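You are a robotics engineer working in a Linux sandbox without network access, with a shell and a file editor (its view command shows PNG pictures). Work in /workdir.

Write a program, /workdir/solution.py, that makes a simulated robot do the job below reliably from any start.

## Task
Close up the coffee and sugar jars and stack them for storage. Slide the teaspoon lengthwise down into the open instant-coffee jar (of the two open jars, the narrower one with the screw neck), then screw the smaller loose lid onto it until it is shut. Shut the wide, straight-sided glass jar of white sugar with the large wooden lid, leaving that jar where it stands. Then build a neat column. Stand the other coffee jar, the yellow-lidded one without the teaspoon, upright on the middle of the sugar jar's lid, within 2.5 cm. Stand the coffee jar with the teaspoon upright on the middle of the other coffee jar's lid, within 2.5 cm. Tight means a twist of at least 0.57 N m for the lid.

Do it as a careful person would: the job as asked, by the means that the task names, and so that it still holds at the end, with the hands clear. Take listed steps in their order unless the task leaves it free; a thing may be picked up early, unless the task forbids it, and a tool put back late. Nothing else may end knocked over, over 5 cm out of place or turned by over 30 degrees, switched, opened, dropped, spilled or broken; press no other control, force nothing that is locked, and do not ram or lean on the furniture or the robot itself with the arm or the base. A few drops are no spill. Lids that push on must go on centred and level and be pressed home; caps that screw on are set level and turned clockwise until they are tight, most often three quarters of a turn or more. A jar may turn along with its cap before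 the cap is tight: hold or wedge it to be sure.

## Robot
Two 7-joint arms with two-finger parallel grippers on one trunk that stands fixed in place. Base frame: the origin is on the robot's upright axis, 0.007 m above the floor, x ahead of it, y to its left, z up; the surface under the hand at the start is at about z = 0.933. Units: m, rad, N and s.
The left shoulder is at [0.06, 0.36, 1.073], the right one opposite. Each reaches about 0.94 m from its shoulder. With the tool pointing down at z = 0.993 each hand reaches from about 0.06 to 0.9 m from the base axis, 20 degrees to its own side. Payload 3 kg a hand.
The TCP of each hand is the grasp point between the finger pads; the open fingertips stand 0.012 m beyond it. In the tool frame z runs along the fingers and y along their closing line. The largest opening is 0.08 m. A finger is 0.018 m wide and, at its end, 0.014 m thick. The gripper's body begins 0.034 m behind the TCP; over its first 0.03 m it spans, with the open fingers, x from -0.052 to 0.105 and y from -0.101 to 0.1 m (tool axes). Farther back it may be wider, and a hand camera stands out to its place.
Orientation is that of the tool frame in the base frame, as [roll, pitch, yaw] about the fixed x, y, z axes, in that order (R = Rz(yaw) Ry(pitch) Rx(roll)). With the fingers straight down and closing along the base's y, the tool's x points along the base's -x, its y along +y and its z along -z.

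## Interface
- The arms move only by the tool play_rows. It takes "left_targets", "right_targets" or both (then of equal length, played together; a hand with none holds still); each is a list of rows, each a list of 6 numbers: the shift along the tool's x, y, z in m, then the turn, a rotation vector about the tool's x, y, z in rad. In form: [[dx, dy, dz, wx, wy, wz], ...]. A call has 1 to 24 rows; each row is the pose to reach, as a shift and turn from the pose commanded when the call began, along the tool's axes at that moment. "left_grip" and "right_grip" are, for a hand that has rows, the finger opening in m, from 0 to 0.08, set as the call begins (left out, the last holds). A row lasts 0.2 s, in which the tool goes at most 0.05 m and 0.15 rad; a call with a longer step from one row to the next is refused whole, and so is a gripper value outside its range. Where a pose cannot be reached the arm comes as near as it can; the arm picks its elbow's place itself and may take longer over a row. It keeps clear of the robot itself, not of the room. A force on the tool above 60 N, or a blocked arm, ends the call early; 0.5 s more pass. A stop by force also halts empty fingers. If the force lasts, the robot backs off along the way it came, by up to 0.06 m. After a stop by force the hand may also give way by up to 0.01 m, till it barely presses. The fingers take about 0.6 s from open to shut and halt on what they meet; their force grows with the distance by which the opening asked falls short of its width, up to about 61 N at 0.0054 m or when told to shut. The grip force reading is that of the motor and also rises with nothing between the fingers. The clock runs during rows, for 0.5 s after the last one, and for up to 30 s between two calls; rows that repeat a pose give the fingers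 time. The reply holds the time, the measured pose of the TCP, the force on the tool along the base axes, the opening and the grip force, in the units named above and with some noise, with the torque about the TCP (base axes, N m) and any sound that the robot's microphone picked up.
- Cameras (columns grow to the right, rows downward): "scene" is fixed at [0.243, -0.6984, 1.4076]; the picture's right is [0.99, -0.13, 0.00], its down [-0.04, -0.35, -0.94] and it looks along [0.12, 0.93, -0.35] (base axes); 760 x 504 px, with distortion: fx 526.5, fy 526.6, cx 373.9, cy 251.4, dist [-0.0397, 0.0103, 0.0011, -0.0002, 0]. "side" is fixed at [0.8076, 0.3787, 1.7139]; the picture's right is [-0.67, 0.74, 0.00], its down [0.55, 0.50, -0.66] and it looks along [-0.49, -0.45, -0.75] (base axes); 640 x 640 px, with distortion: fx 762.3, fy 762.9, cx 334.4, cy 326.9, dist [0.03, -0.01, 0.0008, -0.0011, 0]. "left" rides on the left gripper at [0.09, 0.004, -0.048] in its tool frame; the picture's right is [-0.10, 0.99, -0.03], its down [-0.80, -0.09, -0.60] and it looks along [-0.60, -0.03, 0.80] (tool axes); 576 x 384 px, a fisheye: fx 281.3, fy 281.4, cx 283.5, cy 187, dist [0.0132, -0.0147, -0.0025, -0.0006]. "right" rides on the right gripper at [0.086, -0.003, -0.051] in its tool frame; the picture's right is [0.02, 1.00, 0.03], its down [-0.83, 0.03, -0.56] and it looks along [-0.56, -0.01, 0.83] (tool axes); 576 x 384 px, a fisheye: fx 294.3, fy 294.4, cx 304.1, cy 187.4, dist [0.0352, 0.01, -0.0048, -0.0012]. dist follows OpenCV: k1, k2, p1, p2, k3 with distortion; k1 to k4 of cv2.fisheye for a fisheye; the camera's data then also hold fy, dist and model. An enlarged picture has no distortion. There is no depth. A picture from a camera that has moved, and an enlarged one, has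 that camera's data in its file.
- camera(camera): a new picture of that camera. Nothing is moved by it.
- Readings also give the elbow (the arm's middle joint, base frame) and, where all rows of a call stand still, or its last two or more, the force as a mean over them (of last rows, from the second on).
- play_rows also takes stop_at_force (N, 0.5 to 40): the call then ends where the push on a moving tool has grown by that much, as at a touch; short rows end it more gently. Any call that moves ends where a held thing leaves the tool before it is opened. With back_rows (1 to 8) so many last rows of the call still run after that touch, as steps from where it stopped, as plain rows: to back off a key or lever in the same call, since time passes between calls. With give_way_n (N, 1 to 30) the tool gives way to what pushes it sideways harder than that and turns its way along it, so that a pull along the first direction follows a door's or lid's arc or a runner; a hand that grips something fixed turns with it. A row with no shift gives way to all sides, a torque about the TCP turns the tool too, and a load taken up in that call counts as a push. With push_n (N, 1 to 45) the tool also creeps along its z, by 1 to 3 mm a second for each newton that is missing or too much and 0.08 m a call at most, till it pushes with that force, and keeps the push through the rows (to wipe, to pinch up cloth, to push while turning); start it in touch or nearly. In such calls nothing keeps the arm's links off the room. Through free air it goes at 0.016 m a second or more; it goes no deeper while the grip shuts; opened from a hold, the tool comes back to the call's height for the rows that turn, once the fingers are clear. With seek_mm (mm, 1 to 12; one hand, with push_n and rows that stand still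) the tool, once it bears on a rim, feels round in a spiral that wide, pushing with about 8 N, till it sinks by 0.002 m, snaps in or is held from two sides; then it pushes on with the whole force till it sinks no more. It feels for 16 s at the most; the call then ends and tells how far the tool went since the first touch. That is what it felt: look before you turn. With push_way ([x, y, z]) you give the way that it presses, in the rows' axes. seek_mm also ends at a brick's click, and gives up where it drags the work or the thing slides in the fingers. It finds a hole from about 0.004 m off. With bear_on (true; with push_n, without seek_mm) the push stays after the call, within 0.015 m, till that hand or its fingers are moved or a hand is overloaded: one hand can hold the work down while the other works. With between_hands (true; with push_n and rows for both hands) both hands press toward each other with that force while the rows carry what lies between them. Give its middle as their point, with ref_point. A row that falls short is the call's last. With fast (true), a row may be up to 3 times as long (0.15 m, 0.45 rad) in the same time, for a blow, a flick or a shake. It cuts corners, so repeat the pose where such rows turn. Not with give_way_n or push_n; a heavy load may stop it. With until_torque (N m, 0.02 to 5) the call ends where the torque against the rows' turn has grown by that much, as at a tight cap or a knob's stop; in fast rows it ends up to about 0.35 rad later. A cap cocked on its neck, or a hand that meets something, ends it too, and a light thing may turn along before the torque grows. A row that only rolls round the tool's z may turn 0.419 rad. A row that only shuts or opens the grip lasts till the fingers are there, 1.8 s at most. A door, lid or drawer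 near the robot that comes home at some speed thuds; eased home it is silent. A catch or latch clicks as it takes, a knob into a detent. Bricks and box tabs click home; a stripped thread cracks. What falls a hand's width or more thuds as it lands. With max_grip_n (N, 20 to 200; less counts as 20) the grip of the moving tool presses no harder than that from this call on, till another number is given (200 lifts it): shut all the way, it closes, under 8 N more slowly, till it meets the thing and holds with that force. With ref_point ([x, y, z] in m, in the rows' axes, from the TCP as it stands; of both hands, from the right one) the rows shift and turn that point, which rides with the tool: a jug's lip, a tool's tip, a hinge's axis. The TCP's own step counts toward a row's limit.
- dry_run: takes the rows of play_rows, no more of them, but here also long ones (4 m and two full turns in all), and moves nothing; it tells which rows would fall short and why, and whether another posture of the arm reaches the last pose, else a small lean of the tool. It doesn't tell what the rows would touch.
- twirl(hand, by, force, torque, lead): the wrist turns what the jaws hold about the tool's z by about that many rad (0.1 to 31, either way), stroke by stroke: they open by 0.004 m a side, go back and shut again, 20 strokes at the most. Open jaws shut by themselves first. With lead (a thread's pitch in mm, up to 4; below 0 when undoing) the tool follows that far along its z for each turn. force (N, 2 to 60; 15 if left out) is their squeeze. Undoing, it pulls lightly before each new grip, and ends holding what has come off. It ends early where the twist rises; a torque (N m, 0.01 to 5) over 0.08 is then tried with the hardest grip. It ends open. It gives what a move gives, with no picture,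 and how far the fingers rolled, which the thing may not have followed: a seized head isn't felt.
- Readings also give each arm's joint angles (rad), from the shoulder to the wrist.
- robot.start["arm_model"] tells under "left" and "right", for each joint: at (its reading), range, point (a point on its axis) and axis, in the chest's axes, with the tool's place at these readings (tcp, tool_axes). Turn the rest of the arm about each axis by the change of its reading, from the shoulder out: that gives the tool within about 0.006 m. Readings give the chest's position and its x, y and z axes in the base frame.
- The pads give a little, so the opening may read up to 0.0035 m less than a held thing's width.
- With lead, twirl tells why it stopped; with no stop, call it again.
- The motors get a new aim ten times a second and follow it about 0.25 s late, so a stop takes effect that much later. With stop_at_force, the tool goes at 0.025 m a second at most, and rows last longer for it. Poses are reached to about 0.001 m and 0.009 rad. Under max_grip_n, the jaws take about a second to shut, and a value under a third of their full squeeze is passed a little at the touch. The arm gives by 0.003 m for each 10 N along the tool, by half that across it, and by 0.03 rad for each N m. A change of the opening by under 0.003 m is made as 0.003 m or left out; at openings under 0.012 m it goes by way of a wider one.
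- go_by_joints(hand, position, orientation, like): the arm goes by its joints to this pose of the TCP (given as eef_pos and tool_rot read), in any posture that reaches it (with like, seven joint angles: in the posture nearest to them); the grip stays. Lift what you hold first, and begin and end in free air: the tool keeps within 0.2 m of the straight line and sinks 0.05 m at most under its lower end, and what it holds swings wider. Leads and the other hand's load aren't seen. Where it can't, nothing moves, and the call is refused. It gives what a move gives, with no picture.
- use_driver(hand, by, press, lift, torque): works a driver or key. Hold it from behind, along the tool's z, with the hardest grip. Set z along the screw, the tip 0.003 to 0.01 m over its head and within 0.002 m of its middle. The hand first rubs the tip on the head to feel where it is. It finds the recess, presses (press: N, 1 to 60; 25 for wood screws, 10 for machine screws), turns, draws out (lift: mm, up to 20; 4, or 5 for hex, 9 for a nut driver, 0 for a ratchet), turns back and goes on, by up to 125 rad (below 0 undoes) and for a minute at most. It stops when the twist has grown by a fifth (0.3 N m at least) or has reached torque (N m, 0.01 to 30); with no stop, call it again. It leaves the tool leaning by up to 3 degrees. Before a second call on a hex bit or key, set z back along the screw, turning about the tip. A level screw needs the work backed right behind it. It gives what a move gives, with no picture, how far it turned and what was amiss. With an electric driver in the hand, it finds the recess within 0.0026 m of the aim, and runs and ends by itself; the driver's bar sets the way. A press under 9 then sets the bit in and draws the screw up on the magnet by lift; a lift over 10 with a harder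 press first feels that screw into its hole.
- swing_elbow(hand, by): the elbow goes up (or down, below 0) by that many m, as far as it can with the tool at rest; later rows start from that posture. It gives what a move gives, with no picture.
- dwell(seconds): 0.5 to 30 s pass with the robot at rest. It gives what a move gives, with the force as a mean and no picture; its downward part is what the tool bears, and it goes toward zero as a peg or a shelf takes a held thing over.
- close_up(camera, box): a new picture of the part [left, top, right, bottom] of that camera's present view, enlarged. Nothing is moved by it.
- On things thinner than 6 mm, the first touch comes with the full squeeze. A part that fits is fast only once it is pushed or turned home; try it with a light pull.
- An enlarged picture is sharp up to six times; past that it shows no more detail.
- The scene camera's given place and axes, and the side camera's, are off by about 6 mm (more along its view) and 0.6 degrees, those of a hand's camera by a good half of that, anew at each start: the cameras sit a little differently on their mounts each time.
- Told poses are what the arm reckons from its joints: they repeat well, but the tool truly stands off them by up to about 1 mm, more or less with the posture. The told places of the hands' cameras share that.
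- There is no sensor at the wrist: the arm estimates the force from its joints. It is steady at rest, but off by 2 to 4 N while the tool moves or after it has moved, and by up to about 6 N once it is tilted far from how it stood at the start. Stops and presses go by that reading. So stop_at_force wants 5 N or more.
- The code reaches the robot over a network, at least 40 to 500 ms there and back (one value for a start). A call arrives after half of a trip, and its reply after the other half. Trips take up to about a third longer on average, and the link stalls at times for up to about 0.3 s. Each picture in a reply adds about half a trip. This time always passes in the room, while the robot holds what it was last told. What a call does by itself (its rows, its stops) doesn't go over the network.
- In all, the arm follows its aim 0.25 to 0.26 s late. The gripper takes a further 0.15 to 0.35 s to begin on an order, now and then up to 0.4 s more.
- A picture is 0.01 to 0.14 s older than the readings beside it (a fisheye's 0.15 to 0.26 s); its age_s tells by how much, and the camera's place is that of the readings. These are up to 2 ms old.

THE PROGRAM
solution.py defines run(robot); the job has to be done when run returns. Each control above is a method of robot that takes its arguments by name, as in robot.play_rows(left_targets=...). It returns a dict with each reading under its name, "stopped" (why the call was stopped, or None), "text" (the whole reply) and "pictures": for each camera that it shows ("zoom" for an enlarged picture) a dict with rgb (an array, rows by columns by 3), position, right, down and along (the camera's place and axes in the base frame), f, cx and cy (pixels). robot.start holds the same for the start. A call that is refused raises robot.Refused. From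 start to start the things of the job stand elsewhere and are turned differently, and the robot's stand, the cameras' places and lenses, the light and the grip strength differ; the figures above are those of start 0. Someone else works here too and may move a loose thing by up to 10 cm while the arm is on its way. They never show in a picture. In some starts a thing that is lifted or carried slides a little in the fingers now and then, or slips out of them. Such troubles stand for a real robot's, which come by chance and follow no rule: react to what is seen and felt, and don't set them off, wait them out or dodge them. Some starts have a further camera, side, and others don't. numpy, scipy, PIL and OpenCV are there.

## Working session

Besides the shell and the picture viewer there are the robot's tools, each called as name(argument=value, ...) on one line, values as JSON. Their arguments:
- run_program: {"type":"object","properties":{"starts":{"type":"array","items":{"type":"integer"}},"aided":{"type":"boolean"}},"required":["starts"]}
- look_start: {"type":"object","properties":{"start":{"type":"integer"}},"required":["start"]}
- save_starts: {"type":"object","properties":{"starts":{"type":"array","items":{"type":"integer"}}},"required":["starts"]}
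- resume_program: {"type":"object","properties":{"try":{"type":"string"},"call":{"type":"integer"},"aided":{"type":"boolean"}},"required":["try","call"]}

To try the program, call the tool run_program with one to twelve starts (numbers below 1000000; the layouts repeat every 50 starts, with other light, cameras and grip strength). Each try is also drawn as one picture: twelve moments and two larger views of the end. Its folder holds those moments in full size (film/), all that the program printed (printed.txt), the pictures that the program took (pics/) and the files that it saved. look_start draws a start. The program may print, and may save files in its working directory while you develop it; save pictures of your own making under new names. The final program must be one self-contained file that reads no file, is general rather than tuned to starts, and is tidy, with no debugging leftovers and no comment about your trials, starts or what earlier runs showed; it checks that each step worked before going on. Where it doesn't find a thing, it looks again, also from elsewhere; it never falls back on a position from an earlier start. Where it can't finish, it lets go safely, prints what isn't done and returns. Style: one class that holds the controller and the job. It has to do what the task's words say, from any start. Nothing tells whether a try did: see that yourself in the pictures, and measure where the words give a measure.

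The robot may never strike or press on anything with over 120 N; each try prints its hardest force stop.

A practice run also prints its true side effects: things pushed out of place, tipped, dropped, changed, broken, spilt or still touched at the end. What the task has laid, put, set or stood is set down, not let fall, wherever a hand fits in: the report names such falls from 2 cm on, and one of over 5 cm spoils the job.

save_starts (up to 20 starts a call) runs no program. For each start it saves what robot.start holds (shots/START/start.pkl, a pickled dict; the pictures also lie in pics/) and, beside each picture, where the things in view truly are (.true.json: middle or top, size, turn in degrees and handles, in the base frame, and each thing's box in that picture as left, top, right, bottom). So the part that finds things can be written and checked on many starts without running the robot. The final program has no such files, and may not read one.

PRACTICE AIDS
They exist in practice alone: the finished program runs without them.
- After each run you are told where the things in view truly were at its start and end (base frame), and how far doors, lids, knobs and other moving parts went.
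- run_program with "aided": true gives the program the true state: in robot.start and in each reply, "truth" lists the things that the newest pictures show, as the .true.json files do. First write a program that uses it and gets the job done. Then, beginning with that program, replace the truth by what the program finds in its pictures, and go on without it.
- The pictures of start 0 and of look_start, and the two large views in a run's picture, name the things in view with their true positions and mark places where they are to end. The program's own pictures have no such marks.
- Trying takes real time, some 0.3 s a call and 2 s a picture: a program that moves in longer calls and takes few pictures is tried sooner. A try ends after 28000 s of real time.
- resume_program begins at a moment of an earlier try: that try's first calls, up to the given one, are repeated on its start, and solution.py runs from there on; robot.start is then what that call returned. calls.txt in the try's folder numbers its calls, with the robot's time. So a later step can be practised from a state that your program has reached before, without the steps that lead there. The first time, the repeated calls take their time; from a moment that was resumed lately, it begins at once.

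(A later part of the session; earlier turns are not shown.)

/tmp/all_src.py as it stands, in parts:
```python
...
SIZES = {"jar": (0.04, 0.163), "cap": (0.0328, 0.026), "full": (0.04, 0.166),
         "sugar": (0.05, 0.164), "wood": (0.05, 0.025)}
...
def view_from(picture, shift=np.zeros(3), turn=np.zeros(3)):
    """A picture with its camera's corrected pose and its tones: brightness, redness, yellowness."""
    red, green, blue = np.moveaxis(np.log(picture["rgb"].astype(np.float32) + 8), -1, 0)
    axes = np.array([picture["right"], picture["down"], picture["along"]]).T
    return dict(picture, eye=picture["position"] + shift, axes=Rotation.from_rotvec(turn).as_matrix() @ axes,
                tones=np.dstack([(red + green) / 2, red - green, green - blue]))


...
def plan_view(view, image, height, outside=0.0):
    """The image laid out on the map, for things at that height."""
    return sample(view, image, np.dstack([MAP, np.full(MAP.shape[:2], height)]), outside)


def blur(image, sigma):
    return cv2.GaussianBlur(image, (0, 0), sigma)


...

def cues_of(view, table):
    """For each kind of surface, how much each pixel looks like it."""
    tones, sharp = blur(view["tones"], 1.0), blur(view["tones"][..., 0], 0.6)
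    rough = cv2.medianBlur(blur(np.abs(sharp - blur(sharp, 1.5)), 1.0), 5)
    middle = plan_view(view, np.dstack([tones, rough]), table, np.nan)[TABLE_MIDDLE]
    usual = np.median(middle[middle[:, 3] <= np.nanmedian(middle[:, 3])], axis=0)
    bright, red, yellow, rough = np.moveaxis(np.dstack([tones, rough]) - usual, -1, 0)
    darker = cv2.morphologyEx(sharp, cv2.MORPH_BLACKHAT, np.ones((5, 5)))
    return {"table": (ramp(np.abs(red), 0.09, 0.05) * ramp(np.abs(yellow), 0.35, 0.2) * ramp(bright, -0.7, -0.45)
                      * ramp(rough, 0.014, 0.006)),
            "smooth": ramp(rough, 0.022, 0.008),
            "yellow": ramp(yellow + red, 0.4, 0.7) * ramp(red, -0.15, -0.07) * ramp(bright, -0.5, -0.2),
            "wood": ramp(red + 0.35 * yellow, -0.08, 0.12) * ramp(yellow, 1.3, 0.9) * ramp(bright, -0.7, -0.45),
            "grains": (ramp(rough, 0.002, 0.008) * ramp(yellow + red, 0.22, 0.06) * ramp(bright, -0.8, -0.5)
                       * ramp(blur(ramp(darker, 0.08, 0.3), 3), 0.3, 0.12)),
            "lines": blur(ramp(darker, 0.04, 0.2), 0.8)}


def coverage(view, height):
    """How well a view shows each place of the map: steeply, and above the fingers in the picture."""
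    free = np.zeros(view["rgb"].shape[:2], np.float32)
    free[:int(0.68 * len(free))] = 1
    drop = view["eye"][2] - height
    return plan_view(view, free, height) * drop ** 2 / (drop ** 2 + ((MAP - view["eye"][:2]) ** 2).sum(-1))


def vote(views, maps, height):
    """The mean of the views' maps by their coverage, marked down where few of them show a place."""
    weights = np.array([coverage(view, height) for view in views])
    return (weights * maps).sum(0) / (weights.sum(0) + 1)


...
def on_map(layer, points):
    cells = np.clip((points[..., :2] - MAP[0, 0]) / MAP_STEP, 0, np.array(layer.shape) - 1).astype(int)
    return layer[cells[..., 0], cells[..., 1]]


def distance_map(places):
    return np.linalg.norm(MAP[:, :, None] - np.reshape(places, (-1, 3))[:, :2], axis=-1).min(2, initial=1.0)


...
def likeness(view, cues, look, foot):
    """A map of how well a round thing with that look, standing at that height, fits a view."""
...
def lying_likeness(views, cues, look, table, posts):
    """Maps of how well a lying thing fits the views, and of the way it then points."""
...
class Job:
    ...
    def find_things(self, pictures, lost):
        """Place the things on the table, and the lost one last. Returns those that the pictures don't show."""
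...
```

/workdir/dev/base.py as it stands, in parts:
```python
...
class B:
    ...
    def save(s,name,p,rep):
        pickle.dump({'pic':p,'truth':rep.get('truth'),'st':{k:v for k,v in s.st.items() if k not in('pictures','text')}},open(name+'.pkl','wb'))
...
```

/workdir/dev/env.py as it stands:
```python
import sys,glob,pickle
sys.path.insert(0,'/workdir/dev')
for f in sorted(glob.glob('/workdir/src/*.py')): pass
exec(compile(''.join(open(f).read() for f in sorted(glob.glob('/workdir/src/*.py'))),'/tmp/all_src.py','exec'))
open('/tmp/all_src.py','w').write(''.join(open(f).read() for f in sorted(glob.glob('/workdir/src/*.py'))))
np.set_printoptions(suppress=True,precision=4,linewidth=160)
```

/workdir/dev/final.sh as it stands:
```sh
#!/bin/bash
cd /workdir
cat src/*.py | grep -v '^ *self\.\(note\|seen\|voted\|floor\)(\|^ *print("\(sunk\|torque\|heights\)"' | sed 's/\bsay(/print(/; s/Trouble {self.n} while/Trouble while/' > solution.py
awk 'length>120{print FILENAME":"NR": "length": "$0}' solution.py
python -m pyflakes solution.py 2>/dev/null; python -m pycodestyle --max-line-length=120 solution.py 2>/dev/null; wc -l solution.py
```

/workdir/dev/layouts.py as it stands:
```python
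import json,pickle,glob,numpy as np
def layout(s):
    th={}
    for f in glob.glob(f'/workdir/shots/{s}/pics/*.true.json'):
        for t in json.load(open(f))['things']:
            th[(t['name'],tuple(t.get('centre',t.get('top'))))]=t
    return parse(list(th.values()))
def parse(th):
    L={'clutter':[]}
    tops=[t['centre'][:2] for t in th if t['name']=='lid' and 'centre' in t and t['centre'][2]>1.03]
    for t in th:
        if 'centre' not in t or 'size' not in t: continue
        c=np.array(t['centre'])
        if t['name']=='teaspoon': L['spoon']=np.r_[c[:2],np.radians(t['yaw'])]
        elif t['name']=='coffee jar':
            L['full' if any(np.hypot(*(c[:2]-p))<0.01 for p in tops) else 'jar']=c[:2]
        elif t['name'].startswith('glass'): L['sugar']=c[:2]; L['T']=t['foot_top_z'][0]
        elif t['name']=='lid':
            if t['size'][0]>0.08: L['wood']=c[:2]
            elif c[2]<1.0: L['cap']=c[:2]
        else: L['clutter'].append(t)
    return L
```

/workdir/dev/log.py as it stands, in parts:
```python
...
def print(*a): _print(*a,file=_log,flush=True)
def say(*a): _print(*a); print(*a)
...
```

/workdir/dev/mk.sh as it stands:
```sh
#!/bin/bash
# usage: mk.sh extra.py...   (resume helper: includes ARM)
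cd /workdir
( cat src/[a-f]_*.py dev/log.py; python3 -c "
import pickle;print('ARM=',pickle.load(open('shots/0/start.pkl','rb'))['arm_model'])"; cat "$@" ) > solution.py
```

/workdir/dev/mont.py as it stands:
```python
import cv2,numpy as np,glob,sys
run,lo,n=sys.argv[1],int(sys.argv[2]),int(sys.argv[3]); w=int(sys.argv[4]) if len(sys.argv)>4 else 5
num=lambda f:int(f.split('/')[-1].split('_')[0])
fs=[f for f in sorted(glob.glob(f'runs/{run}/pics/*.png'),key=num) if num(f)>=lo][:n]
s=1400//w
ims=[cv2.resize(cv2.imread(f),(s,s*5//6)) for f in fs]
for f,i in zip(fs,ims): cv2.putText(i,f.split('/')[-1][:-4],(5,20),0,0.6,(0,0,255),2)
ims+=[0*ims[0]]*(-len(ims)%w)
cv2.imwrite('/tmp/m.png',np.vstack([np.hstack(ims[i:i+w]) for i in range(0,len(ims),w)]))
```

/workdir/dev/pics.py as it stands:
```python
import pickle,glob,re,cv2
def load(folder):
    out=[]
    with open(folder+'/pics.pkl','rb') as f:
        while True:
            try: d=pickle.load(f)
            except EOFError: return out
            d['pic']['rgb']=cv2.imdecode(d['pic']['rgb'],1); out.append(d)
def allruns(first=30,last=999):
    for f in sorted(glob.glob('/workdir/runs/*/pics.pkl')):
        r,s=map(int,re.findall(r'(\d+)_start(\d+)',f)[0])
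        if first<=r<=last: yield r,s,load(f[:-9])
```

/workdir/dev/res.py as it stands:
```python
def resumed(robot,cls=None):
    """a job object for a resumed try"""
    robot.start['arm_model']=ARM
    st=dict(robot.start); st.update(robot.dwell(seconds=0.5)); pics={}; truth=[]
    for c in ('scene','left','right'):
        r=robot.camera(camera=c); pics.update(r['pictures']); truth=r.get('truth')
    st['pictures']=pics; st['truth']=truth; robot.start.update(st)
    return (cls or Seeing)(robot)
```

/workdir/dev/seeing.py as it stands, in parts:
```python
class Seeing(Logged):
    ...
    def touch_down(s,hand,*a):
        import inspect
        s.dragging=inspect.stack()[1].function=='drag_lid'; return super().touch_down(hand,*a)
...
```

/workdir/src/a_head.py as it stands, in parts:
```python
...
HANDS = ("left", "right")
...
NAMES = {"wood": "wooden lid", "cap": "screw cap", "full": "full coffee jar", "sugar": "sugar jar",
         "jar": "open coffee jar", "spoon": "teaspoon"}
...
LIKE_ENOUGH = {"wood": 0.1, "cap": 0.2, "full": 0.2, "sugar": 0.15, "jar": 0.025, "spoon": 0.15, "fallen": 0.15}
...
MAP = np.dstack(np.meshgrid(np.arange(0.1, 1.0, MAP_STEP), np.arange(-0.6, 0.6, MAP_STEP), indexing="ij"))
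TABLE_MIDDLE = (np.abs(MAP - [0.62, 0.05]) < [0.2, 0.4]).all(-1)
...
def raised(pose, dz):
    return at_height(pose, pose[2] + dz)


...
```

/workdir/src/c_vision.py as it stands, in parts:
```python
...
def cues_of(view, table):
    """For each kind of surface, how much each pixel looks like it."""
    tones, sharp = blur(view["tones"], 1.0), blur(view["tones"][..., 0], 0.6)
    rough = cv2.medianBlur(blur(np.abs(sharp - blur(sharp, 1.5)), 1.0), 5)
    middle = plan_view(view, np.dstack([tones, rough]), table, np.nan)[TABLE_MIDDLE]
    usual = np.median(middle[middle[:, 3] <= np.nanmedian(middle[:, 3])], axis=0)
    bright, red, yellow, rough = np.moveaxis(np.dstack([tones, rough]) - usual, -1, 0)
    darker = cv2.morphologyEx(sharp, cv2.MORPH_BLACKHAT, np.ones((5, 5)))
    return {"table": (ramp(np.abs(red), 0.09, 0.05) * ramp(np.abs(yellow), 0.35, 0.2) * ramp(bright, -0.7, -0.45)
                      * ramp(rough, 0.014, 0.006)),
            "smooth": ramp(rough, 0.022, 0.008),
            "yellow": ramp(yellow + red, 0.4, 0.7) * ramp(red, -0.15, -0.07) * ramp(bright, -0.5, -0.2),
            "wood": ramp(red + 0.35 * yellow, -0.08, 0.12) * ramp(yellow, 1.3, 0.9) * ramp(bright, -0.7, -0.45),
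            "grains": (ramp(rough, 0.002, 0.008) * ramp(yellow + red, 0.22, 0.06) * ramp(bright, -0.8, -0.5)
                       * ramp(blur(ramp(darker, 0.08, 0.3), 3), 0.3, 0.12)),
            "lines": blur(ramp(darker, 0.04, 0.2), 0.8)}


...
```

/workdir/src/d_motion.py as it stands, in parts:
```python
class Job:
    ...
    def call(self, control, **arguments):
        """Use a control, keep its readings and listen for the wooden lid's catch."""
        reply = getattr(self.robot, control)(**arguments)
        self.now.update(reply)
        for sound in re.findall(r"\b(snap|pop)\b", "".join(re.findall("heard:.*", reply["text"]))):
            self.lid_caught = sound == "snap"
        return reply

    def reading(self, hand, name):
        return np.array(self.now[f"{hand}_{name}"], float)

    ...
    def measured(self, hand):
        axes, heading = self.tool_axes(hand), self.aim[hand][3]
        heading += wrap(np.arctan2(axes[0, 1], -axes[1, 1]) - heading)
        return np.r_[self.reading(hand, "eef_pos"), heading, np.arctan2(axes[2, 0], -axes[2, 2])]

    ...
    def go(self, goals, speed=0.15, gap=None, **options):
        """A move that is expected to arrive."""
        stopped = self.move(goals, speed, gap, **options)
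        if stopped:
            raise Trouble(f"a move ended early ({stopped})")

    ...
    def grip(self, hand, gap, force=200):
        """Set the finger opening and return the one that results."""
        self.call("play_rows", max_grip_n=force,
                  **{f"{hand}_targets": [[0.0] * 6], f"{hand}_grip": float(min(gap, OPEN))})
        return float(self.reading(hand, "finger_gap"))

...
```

View /tmp/m.png

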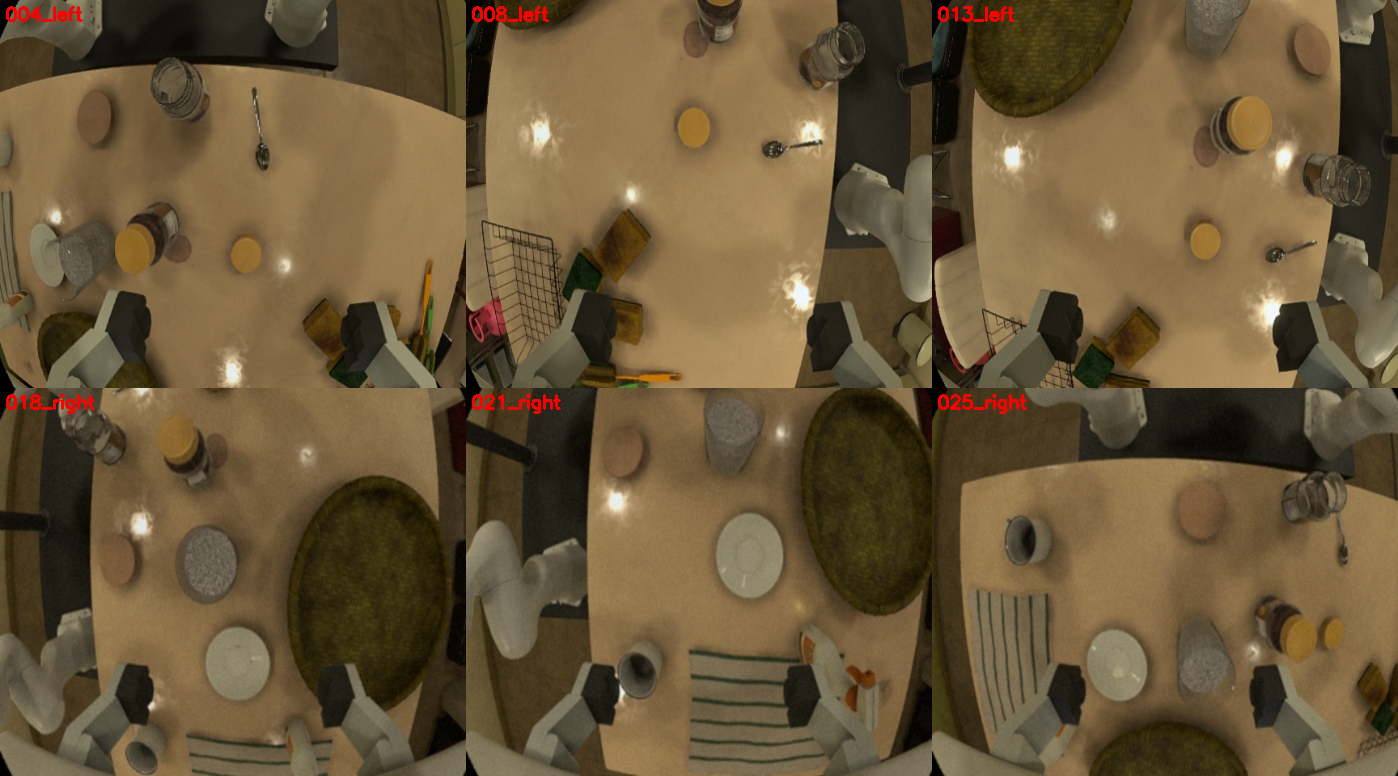

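```bash
cd /workdir && cat > dev/runpics.py <<'EOF'
import json,os
from layouts import layout
CAPS={0:(.539,.237),9:(.669,.199),11:(.76,.265),13:(.717,.159),20:(.517,.187),24:(.76,.168),46:(.842,.287),49:(.621,.23),36:(.487,.246),40:(.507,.251),33:(.572,.221),2:(.537,.212),6:(.474,.226),14:(.499,.21),16:(.474,.234)}
def survey_pics(run,skip=0):
    num=lambda f:int(f.split('/')[-1].split('_')[0]); out=[]
    for f in sorted(glob.glob(f'{run}/pics/*.png'),key=num):
        if num(f)==0: continue
        h=f.split('_')[-1][:-4]
        if h not in HANDS: break
        p=json.load(open(f[:-4]+'.json')); p={k:np.array(v) if isinstance(v,list) else v for k,v in p.items()}
        out.append(dict(p,rgb=cv2.imread(f)[:,:,::-1],hand=h,tool=np.eye(3)))
        if len(out)==6+skip: return out[skip:]
def all_runs():
    R={}
    for r in sorted(glob.glob('/workdir/runs/*_start*')):
        if int(r.split('/')[-1][:3])>=30 and os.path.exists(r+'/pics/000_left.png') and len([f for f in glob.glob(r+'/pics/0[0-3]*t.png')])>=8: R[int(r.split('start')[-1])]=r
    return R
EOF
cat > dev/t_tone.py <<'EOF'
exec(open('/workdir/dev/env.py').read()); exec(open('/workdir/dev/runpics.py').read())
rows=[]
for k,r in all_runs().items():
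    P=survey_pics(r)
    if not P: continue
    L=layout(k%50); T=L['T']; o={'full':[],'wood':[],'sugar':[],'t':[]}
    for p in P:
        v=view_from(p); tones=blur(v['tones'],1.0); us=np.nanmedian(plan_view(v,tones,T,np.nan)[TABLE_MIDDLE&(MAP[...,0]>L['wood'][0]-0.05)],axis=0); o['t'].append(us)
        for n,h in (('full',.166),('wood',.025),('sugar',.113)):
            if on_map(coverage(v,T+h),L[n])>0.4: o[n].append(np.median(plan_view(v,tones,T+h)[distance_map(np.r_[L[n],0])<0.02],axis=0)-us)
    if all(o.values()): rows.append([k,*np.mean(o['t'],0),*np.mean(o['full'],0),*np.mean(o['wood'],0),*np.mean(o['sugar'],0)])
rows=np.array(rows); np.save('/tmp/tones.npy',rows); np.set_printoptions(precision=2)
print(len(rows)); print(rows[np.argsort(rows[:,5]+rows[:,6])[:7]]); print(np.percentile(rows,[0,5,50,95,100],axis=0))
EOF
python3 dev/t_tone.py
```

```text
139
[[608.     4.81   0.21   0.39   0.09   0.08   0.39  -0.07   0.07  -0.01  -0.11  -0.13  -0.22]
 [427.     4.54   0.18   0.42   0.27   0.22   0.33   0.15   0.19  -0.1    0.21  -0.02  -0.33]
 [236.     4.54   0.13   0.38   0.13   0.19   0.36   0.04   0.17  -0.01   0.15  -0.04  -0.24]
 [520.     4.77   0.14   0.67   0.16   0.21   0.35   0.09   0.18  -0.19   0.13  -0.03  -0.51]
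 [ 69.     5.04   0.09   0.71  -0.05   0.14   0.46  -0.16   0.15  -0.05  -0.13  -0.03  -0.42]
 [223.     4.68   0.13   0.44   0.17   0.21   0.4    0.07   0.19  -0.04   0.12  -0.03  -0.31]
 [ 87.     4.78   0.11   0.59   0.12   0.19   0.43   0.04   0.17  -0.11   0.04  -0.02  -0.38]]
[[  0.     4.54   0.02   0.18  -0.09  -0.04   0.33  -0.32  -0.01  -0.19  -0.27  -0.17  -0.54]
 [  7.9    4.64   0.05   0.25  -0.05   0.04   0.51  -0.19   0.06  -0.04  -0.15  -0.13  -0.44]
 [124.     4.82   0.13   0.42   0.14   0.17   1.24   0.01   0.17   0.28   0.05  -0.04  -0.17]
 [616.8    4.98   0.23   0.71   0.29   0.29   2.15   0.17   0.27   0.63   0.21   0.03   0.03]
 [649.     5.07   0.32   0.8    0.38   0.33   2.68   0.22   0.31   0.94   0.29   0.06   0.09]]
```

```bash
cd /workdir && cat > dev/t_all.py <<'EOF'
import os; os.environ['OMP_NUM_THREADS']=os.environ['OPENBLAS_NUM_THREADS']='1'
exec(open('/workdir/dev/env.py').read()); exec(open('/workdir/dev/runpics.py').read()); cv2.setNumThreads(1)
class R:
    start=pickle.load(open('/workdir/shots/0/start.pkl','rb'))
class J(Job):
    def voted(s,n,m): s.maps.setdefault(n[:-2],m)
    def seen(s,*a): pass
SAT=float(sys.argv[1])
def one(a):
    k,r=a; P=survey_pics(r)
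    if not P or k==46 and '076' in r: return None
    for p in P:
        g=p['rgb'].astype(float); m=g@[.3,.6,.1]; p['rgb']=np.uint8(np.clip(m[...,None]+SAT*(g-m[...,None]),0,255))
    j=J(R); j.maps={}; miss=j.find_things(P,None); L=layout(k%50)
    if k%50 in CAPS: L['cap']=np.array(CAPS[k%50])
    o={}
    for n in NAMES:
        m=j.maps[n]; d=distance_map(np.r_[L[n][:2],0]) if n in L else np.linalg.norm((MAP-[L['full'][0]-.02,.22])*[.3,.2],axis=-1)
        o[n]=((m*(d<0.03)).max(),(m*(d>0.06)).max())
    return k,o
if __name__=='__main__':
    from multiprocessing import Pool
    with Pool(2) as P: res=[r for r in P.map(one,list(all_runs().items()),4) if r]
    print(len(res))
    for n in NAMES:
        f=lambda rs:' '.join(f'{k}:{o[n][0]:.2f}/{o[n][1]:.2f}' for k,o in rs[:4])
        print(n,LIKE_ENOUGH[n],'low',f(sorted(res,key=lambda r:r[1][n][0])),'| ratio',f(sorted(res,key=lambda r:r[1][n][0]/(r[1][n][1]+1e-3))))
EOF
time python3 dev/t_all.py 1; sed -i 's/"yellow": ramp(yellow + red, 0.4, 0.7)/"yellow": ramp(yellow + red, 0.2, 0.5)/' src/c_vision.py;  python3 dev/t_all.py 1 | grep "^cap\|^full"
```

```text
139
wood 0.1 low 22:0.20/0.06 637:0.21/0.06 537:0.21/0.08 506:0.22/0.05 | ratio 221:0.31/0.21 608:0.23/0.14 38:0.25/0.15 528:0.27/0.15
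cap 0.2 low 608:0.20/0.04 427:0.26/0.08 520:0.29/0.06 87:0.31/0.09 | ratio 46:0.36/0.17 11:0.40/0.16 304:0.58/0.22 611:0.40/0.15
full 0.2 low 608:0.09/0.01 520:0.12/0.03 427:0.23/0.01 236:0.24/0.06 | ratio 520:0.12/0.03 236:0.24/0.06 636:0.62/0.14 49:0.63/0.13
sugar 0.15 low 11:0.30/0.21 611:0.30/0.28 70:0.32/0.17 646:0.32/0.27 | ratio 611:0.30/0.28 646:0.32/0.27 81:0.36/0.29 46:0.37/0.28
jar 0.025 low 28:0.05/0.02 18:0.06/0.03 41:0.07/0.04 418:0.07/0.04 | ratio 418:0.07/0.04 18:0.06/0.03 41:0.07/0.04 520:0.14/0.07
spoon 0.15 low 83:0.34/0.16 24:0.49/0.20 612:0.50/0.23 124:0.51/0.18 | ratio 519:0.77/0.49 22:0.55/0.34 601:0.86/0.51 8:0.63/0.37
Still running in the background as job /tmp/bash_jobs.1000/8cf48f38c479 (pid 21598).
real	6m23.581s
user	12m5.007s
sys	0m7.694s
```

```bash
cd /workdir; J=/tmp/bash_jobs.1000/8cf48f38c479; for i in $(seq 100); do [ -f $J/rc ] && break; sleep 5; done; tail -2 $J/stdout; grep -n '"yellow": ramp' src/c_vision.py
```

```text
cap 0.2 low 46:0.36/0.21 11:0.40/0.18 611:0.40/0.16 646:0.47/0.15 | ratio 46:0.36/0.21 411:0.52/0.26 11:0.40/0.18 304:0.58/0.25
full 0.2 low 608:0.39/0.02 427:0.44/0.03 230:0.49/0.02 30:0.49/0.07 | ratio 3:0.61/0.19 503:0.61/0.17 49:0.62/0.15 636:0.62/0.14
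53:            "yellow": ramp(yellow + red, 0.2, 0.5) * ramp(red, -0.15, -0.07) * ramp(bright, -0.5, -0.2),
```

```bash
cd /workdir && cat dev/t_fal.py | head -30; sed -i 's/P.map(one,list(all_runs().items()),4)/P.map(one,[(k,r) for k,r in all_runs().items() if len(sys.argv)<3 or str(k) in sys.argv[2:]],1)/' dev/t_all.py; sed -i 's/ramp(yellow + red, 0.2, 0.5)/ramp(yellow + red, 0.18, 0.42)/' src/c_vision.py; S="608 427 236 520 69 223 87 46 411 11 304 3 503 49 636 221 38 528 81 646"; python3 dev/t_all.py 1 $S | grep "^cap\|^full"; python3 dev/t_all.py 0.75 $S
```

```text
exec(open('/workdir/dev/env.py').read())
from pics import *
for r,s,ps in allruns(40,999):
    for d in ps:
        n=d['name']
        if n and d.get('looks',{}).get(n)=='fallen' and 'yaws' in d:
            p=d['pic']; view=view_from(p,*(d['mount'][p['hand']].reshape(2,3)@p['tool'].T))
            out=[]
            for foot,yaw in ((d['things'][n],d['yaws'][n]),(d['things'][n]+[0.04,0.03,0],d['yaws'][n]+0.4),(d['things'][n],d['yaws'][n]+np.pi)):
                ch,sc=fit_outline(view,partial(lying_outlines,'fallen',foot,yaw),(0.014,)*3); m=np.maximum(0,sc.reshape(3,-1).mean(1))
                out.append(f'min {min(m.mean(),m[1]):.2f} geo {np.cbrt(m.prod()):.2f}')
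            print(r,s,d['n'],*out,sep=' | ')
cap 0.2 low 46:0.36/0.22 11:0.40/0.20 646:0.47/0.18 411:0.52/0.27 | ratio 46:0.36/0.22 411:0.52/0.27 11:0.40/0.20 304:0.58/0.25
full 0.2 low 608:0.50/0.02 427:0.50/0.06 646:0.52/0.10 46:0.54/0.12 | ratio 3:0.61/0.21 503:0.61/0.18 49:0.62/0.15 636:0.61/0.14
20
wood 0.1 low 608:0.20/0.14 38:0.25/0.15 520:0.25/0.12 87:0.26/0.09 | ratio 221:0.31/0.21 608:0.20/0.14 38:0.25/0.15 528:0.27/0.16
cap 0.2 low 608:0.36/0.05 46:0.36/0.18 520:0.39/0.07 87:0.40/0.09 | ratio 46:0.36/0.18 411:0.53/0.23 11:0.40/0.17 304:0.58/0.24
full 0.2 low 608:0.18/0.01 520:0.23/0.03 69:0.32/0.00 427:0.35/0.01 | ratio 49:0.63/0.15 411:0.56/0.12 46:0.54/0.11 636:0.63/0.13
sugar 0.15 low 11:0.29/0.21 646:0.32/0.27 520:0.35/0.19 81:0.36/0.28 | ratio 646:0.32/0.27 81:0.36/0.28 46:0.37/0.27 11:0.29/0.21
jar 0.025 low 636:0.07/0.02 503:0.08/0.04 46:0.08/0.03 528:0.09/0.02 | ratio 503:0.08/0.04 520:0.13/0.06 608:0.11/0.05 46:0.08/0.03
spoon 0.15 low 411:0.60/0.29 11:0.61/0.16 427:0.63/0.22 236:0.71/0.31 | ratio 411:0.60/0.29 608:0.79/0.35 236:0.71/0.31 636:0.76/0.30
```

```bash
cd /workdir && cat > dev/t_fal2.py <<'EOF'
exec(open('/workdir/dev/env.py').read())
from pics import *
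src=open('/tmp/all_src.py').read(); cs=src[src.index('def cues_of'):src.index('def coverage')]
for r,s,ps in allruns(40,999):
    S=[d for d in ps if d['tag']=='survey' and any(k in d['tr'] and d['tr'][k][4]>60 for k in ('jar','full'))][:7]
    if len(S)<5: continue
    tr=S[-1]['tr']; k='jar' if 'jar' in tr and tr['jar'][4]>60 else 'full'; T=tr['sugar'][5]; V=[view_from(d['pic']) for d in S]; out=[]
    posts=[(*tr[n][:2],SIZES[n][0],tr[n][6]) for n in ('sugar','wood','jar','full') if n in tr and n!=k]
    for th in ('0.4, 0.7','0.18, 0.42'):
        exec(cs.replace('0.18, 0.42',th)); C=[cues_of(v,T) for v in V]
        m,y=lying_likeness(V,C,'fallen',T,posts); d=distance_map(tr[k][:3]); free=distance_map([p[:3] for p in posts])>0.05; m=m*free
        f=vote(V,[likeness(v,c,'full',T) for v,c in zip(V,C)],T+.166)*free
        i=np.unravel_index((m*(d<0.04)).argmax(),m.shape)
        out.append(f'{m[i]:.2f} d{d[i]*1000:.0f} y{np.degrees(y[i]):.0f} / {(m*(d>0.08)).max():.2f} full {f.max():.2f}')
    print(r,s,k,len(S),*out,sep=' | ')
EOF
python3 dev/t_fal2.py
```

```text
40 | 36 | full | 7 | 0.98 d5 y32 / 0.37 full 0.11 | 0.99 d4 y32 / 0.39 full 0.12
44 | 76 | jar | 7 | 0.90 d8 y280 / 0.75 full 0.19 | 0.81 d8 y280 / 0.82 full 0.18
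44 | 77 | full | 7 | 0.85 d4 y120 / 0.34 full 0.04 | 0.89 d7 y120 / 0.50 full 0.07
69 | 506 | jar | 7 | 0.77 d7 y72 / 0.67 full 0.08 | 0.71 d7 y64 / 0.69 full 0.18
```

```bash
cd /workdir && sed -i "s|/ {(m\*(d>0.08)).max():.2f} full|/ {(m*(d>0.08)).max():.2f} at {MAP.reshape(-1,2)[(m*(d>0.08)).argmax()].round(2)} near {(m*(d>0.04)*(d<0.2)).max():.2f} full|; s|print(r,s,k,len(S)|print(r,s,k,tr[k][:2].round(2),tr['sugar'][:2].round(2)|" dev/t_fal2.py && python3 dev/t_fal2.py
```

```text
40 | 36 | full | [0.54 0.12] | [ 0.36 -0.26] | 0.98 d5 y32 / 0.37 at [ 0.14 -0.52] near 0.12 full 0.11 | 0.99 d4 y32 / 0.39 at [ 0.77 -0.24] near 0.12 full 0.12
44 | 76 | jar | [0.49 0.1 ] | [ 0.38 -0.37] | 0.90 d8 y280 / 0.75 at [0.72 0.49] near 0.11 full 0.19 | 0.81 d8 y280 / 0.82 at [0.72 0.49] near 0.11 full 0.18
44 | 77 | full | [0.46 0.14] | [ 0.45 -0.2 ] | 0.85 d4 y120 / 0.34 at [ 0.66 -0.53] near 0.11 full 0.04 | 0.89 d7 y120 / 0.50 at [ 0.65 -0.53] near 0.12 full 0.07
69 | 506 | jar | [0.42 0.3 ] | [ 0.45 -0.16] | 0.77 d7 y72 / 0.67 at [0.62 0.58] near 0.09 full 0.08 | 0.71 d7 y64 / 0.69 at [0.62 0.58] near 0.08 full 0.18
```

```bash
cd /workdir && python3 dev/mont.py 083_start602 45 20 7; awk '{printf "%s%s ", $1, substr($4,1,1)}' runs/083_start602/calls.txt | cut -c150-700
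```

```text
d 41c 42g 43g 44p 45p 46d 47c 48p 49p 50p 51p 52p 53d 54p 55p 56g 57p 58d 59c 60g 61g 62d 63c 64g 65d 66c 67g 68d 69c 70g 71d 72c 73g 74g 75g 76g 77d 78c 79g 80d 81c 82g 83d 84c 85g 86d 87c 88g 89p 90d 91c 92g 93d 94c 95g 96g 97p 98p 99d 100c 101p 102p 103p 104p 105p 106d 107p 108p 109g 110d 111c 112g 113d 114c 115g 116g 117d 118c 119g 120d 121c 122g 123d 124c 125g 126g 127g 128g 129d 130c 131g 132d 133c 134g 135d 136c 137g 138d 139c 140g 141d 142c 143g 144d 145c 146g 147g 148p 149p 150d 151c 152p 153p 154p 155p 156p 157p 158g 159g 160p 161p 162
```

View /tmp/m.png

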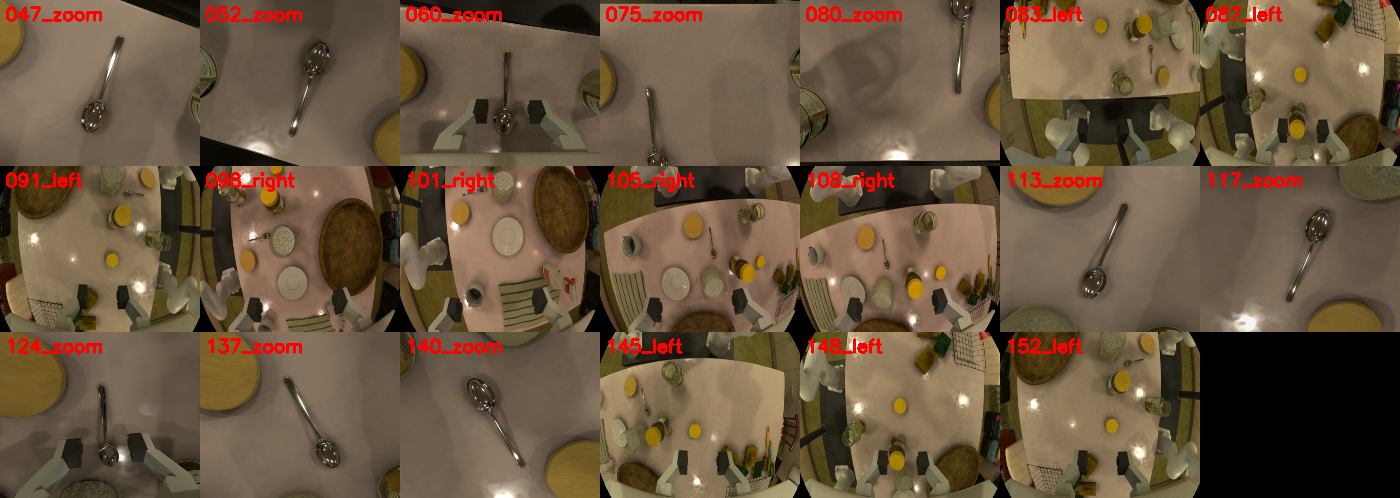

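```bash
cd /workdir && cat > dev/r19.py <<'EOF'
def run(robot):
    j=resumed(robot)
    say({k:j.tr[k].round(3).tolist() for k in ('spoon',) if k in j.tr})
    for h in HANDS: say(h,j.measured(h),j.reading(h,'finger_gap'),j.reading(h,'contact_force'))
EOF
dev/mk.sh dev/seeing.py dev/res.py dev/r19.py
```

```text
(no output)
```

resume_program(try="083_start602", call=101, aided=true)

```text
start 602: the program ran to its end; ended at 202 s after 4 calls; force stops 0; side effects: none; picture: runs/084_start602/film.png
truly, at the start (base frame, m): teaspoon middle [0.346, -0.034, 0.947], turned 9.0 degrees; coffee jar top [0.311, 0.105, 0.944], turned 133.0 degrees; coffee jar middle [0.311, 0.105, 1.022], turned 133.0 degrees; glass storage jar middle [0.569, -0.115, 1.022], turned -86.0 degrees; coffee jar middle [0.527, 0.034, 1.022], turned 0.0 degrees; lid middle [0.343, -0.189, 0.953], turned -91.0 degrees; lid middle [0.527, 0.034, 1.094], turned 0.0 degrees; lid middle [0.537, 0.212, 0.953], turned -84.0 degrees
truly, at the end (base frame, m): teaspoon middle [0.421, -0.094, 0.948], turned 8.0 degrees; coffee jar top [0.311, 0.105, 0.944], turned 133.0 degrees; coffee jar middle [0.311, 0.105, 1.022], turned 133.0 degrees; glass storage jar middle [0.569, -0.115, 1.022], turned -86.0 degrees; coffee jar middle [0.527, 0.034, 1.022], turned 0.0 degrees; lid middle [0.343, -0.189, 0.953], turned -91.0 degrees; lid middle [0.527, 0.034, 1.094], turned 0.0 degrees; saucer middle [0.588, -0.311, 0.951], turned -55.0 degrees; lid middle [0.537, 0.212, 0.953], turned -84.0 degrees; enamel mug middle [0.382, -0.554, 0.98], turned -128.0 degrees
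truly, parts that move: spray bottle trigger turns from 0 (shut) to 20 (open) degrees: -0 at the start, -0 to -0 on the way, -0 at the end
{'spoon': [0.421, -0.094, 0.948, 8.0, 18.0, 0.936, 0.959]}
left [ 0.3005  0.6188  1.3902  3.6422 -0.002 ] 0.0351 [ 0.3 -1.  -0.2]
right [ 0.3957 -0.0975  0.9666  3.2537  0.298 ] 0.0354 [ 0.6  0.6 -1.2]
```

```bash
cd /workdir && cat > dev/r19.py <<'EOF'
def run(robot):
    j=resumed(robot); h='right'
    show=lambda t: say(t,j.tr['spoon'].round(3).tolist(),j.measured(h)[:3],j.reading(h,'finger_gap'))
    for _ in range(3): j.call('dwell',seconds=0.55); show('rest')
    j.touch_down(h,j.aim[h][2]-0.012); show('touch')
    j.go({h: raised(j.aim[h], 0.001)}, 0.02)
    j.grip(h,0,40); show('grip')
EOF
dev/mk.sh dev/seeing.py dev/res.py dev/r19.py; grep -h "~ spoon" runs/080_start40/log.txt | head -8 | cut -c1-90
```

```text
      ~ spoon [ 0.324 -0.027  0.94 ] yaw -179 tilt 0 z [0.933 0.947]
      ~ spoon [ 0.323 -0.117  0.94 ] yaw -177 tilt 13 z [0.93  0.951]
      ~ spoon [ 0.323 -0.117  0.94 ] yaw -178 tilt 13 z [0.93  0.951] in l [20. -0.  6.]
      ~ spoon [ 0.322 -0.117  0.998] yaw -178 tilt 13 z [0.988 1.009] in l [21.  0.  6.]
      ~ spoon [ 0.323 -0.117  1.337] yaw -178 tilt 14 z [1.326 1.348] in l [20.  0.  6.]
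      ~ spoon [0.426 0.044 1.326] yaw 117 tilt 43 z [1.272 1.379] in l [20.  1.  5.]
      ~ spoon [0.426 0.044 1.325] yaw 116 tilt 43 z [1.272 1.379] in l [21.  1.  6.]
      ~ spoon [0.426 0.043 1.277] yaw 116 tilt 43 z [1.224 1.331] in l [20.  0.  6.]
```

resume_program(try="083_start602", call=101, aided=true)

```text
start 602: the program ran to its end; ended at 212 s after 10 calls; force stops 0; side effects: teaspoon is still touched; picture: runs/085_start602/film.png
truly, at the start (base frame, m): teaspoon middle [0.346, -0.034, 0.947], turned 9.0 degrees; coffee jar top [0.311, 0.105, 0.944], turned 133.0 degrees; coffee jar middle [0.311, 0.105, 1.022], turned 133.0 degrees; glass storage jar middle [0.569, -0.115, 1.022], turned -86.0 degrees; coffee jar middle [0.527, 0.034, 1.022], turned 0.0 degrees; lid middle [0.343, -0.189, 0.953], turned -91.0 degrees; lid middle [0.527, 0.034, 1.094], turned 0.0 degrees; lid middle [0.537, 0.212, 0.953], turned -84.0 degrees
truly, at the end (base frame, m): teaspoon middle [0.421, -0.094, 0.948], turned 9.0 degrees; coffee jar top [0.311, 0.105, 0.944], turned 133.0 degrees; coffee jar middle [0.311, 0.105, 1.022], turned 133.0 degrees; glass storage jar middle [0.569, -0.115, 1.022], turned -86.0 degrees; coffee jar middle [0.527, 0.034, 1.022], turned 0.0 degrees; lid middle [0.343, -0.189, 0.953], turned -91.0 degrees; lid middle [0.527, 0.034, 1.094], turned 0.0 degrees; saucer middle [0.588, -0.311, 0.951], turned -55.0 degrees; lid middle [0.537, 0.212, 0.953], turned -84.0 degrees; enamel mug middle [0.382, -0.554, 0.98], turned -128.0 degrees
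rest [0.421, -0.094, 0.948, 8.0, 18.0, 0.936, 0.959] [ 0.3957 -0.0975  0.9665] 0.0354
rest [0.421, -0.094, 0.948, 8.0, 18.0, 0.936, 0.959] [ 0.3957 -0.0975  0.9665] 0.0354
rest [0.421, -0.094, 0.948, 8.0, 18.0, 0.936, 0.959] [ 0.3957 -0.0975  0.9665] 0.0354
touch [0.421, -0.094, 0.948, 8.0, 18.0, 0.936, 0.959] [ 0.3961 -0.0974  0.9545] 0.0354
grip [0.421, -0.094, 0.948, 9.0, 14.0, 0.937, 0.958] [ 0.3961 -0.0977  0.9558] 0.0063
```

```bash
cd /workdir && cat > dev/r19.py <<'EOF'
def run(robot):
    say(robot.start['right_finger_gap'],robot.start['right_eef_pos'],robot.start['stopped'])
    j=resumed(robot); h='right'
    say(j.tr['spoon'].round(3).tolist(),j.measured(h)[:3],j.reading(h,'finger_gap'))
EOF
dev/mk.sh dev/seeing.py dev/res.py dev/r19.py
```

```text
(no output)
```

resume_program(try="083_start602", call=104, aided=true)

```text
start 602: the program ran to its end; ended at 208 s after 4 calls; force stops 0; side effects: teaspoon is still touched; picture: runs/086_start602/film.png
truly, at the start (base frame, m): teaspoon middle [0.346, -0.034, 0.947], turned 9.0 degrees; coffee jar top [0.311, 0.105, 0.944], turned 133.0 degrees; coffee jar middle [0.311, 0.105, 1.022], turned 133.0 degrees; glass storage jar middle [0.569, -0.115, 1.022], turned -86.0 degrees; coffee jar middle [0.527, 0.034, 1.022], turned 0.0 degrees; lid middle [0.343, -0.189, 0.953], turned -91.0 degrees; lid middle [0.527, 0.034, 1.094], turned 0.0 degrees; lid middle [0.537, 0.212, 0.953], turned -84.0 degrees
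truly, at the end (base frame, m): teaspoon middle [0.421, -0.092, 0.951], turned 16.0 degrees; coffee jar top [0.311, 0.105, 0.944], turned 133.0 degrees; coffee jar middle [0.311, 0.105, 1.022], turned 133.0 degrees; glass storage jar middle [0.569, -0.115, 1.022], turned -86.0 degrees; coffee jar middle [0.527, 0.034, 1.022], turned 0.0 degrees; lid middle [0.343, -0.189, 0.953], turned -91.0 degrees; lid middle [0.527, 0.034, 1.094], turned 0.0 degrees; saucer middle [0.588, -0.311, 0.951], turned -55.0 degrees; lid middle [0.537, 0.212, 0.953], turned -84.0 degrees; enamel mug middle [0.382, -0.554, 0.98], turned -128.0 degrees
0.0015 [0.396, -0.0976, 0.9556] None
[0.421, -0.092, 0.951, 16.0, 92.0, 0.93, 0.971] [ 0.3959 -0.0976  0.9557] 0.0018
```

```bash
cd /workdir && dev/final.sh && cp solution.py dev/final_v5.py && python3 -c "import solution" && diff dev/final_v4.py dev/final_v5.py
```

```text
1568 solution.py
316c316
<             "yellow": ramp(yellow + red, 0.4, 0.7) * ramp(red, -0.15, -0.07) * ramp(bright, -0.5, -0.2),
---
>             "yellow": ramp(yellow + red, 0.18, 0.42) * ramp(red, -0.15, -0.07) * ramp(bright, -0.5, -0.2),
```

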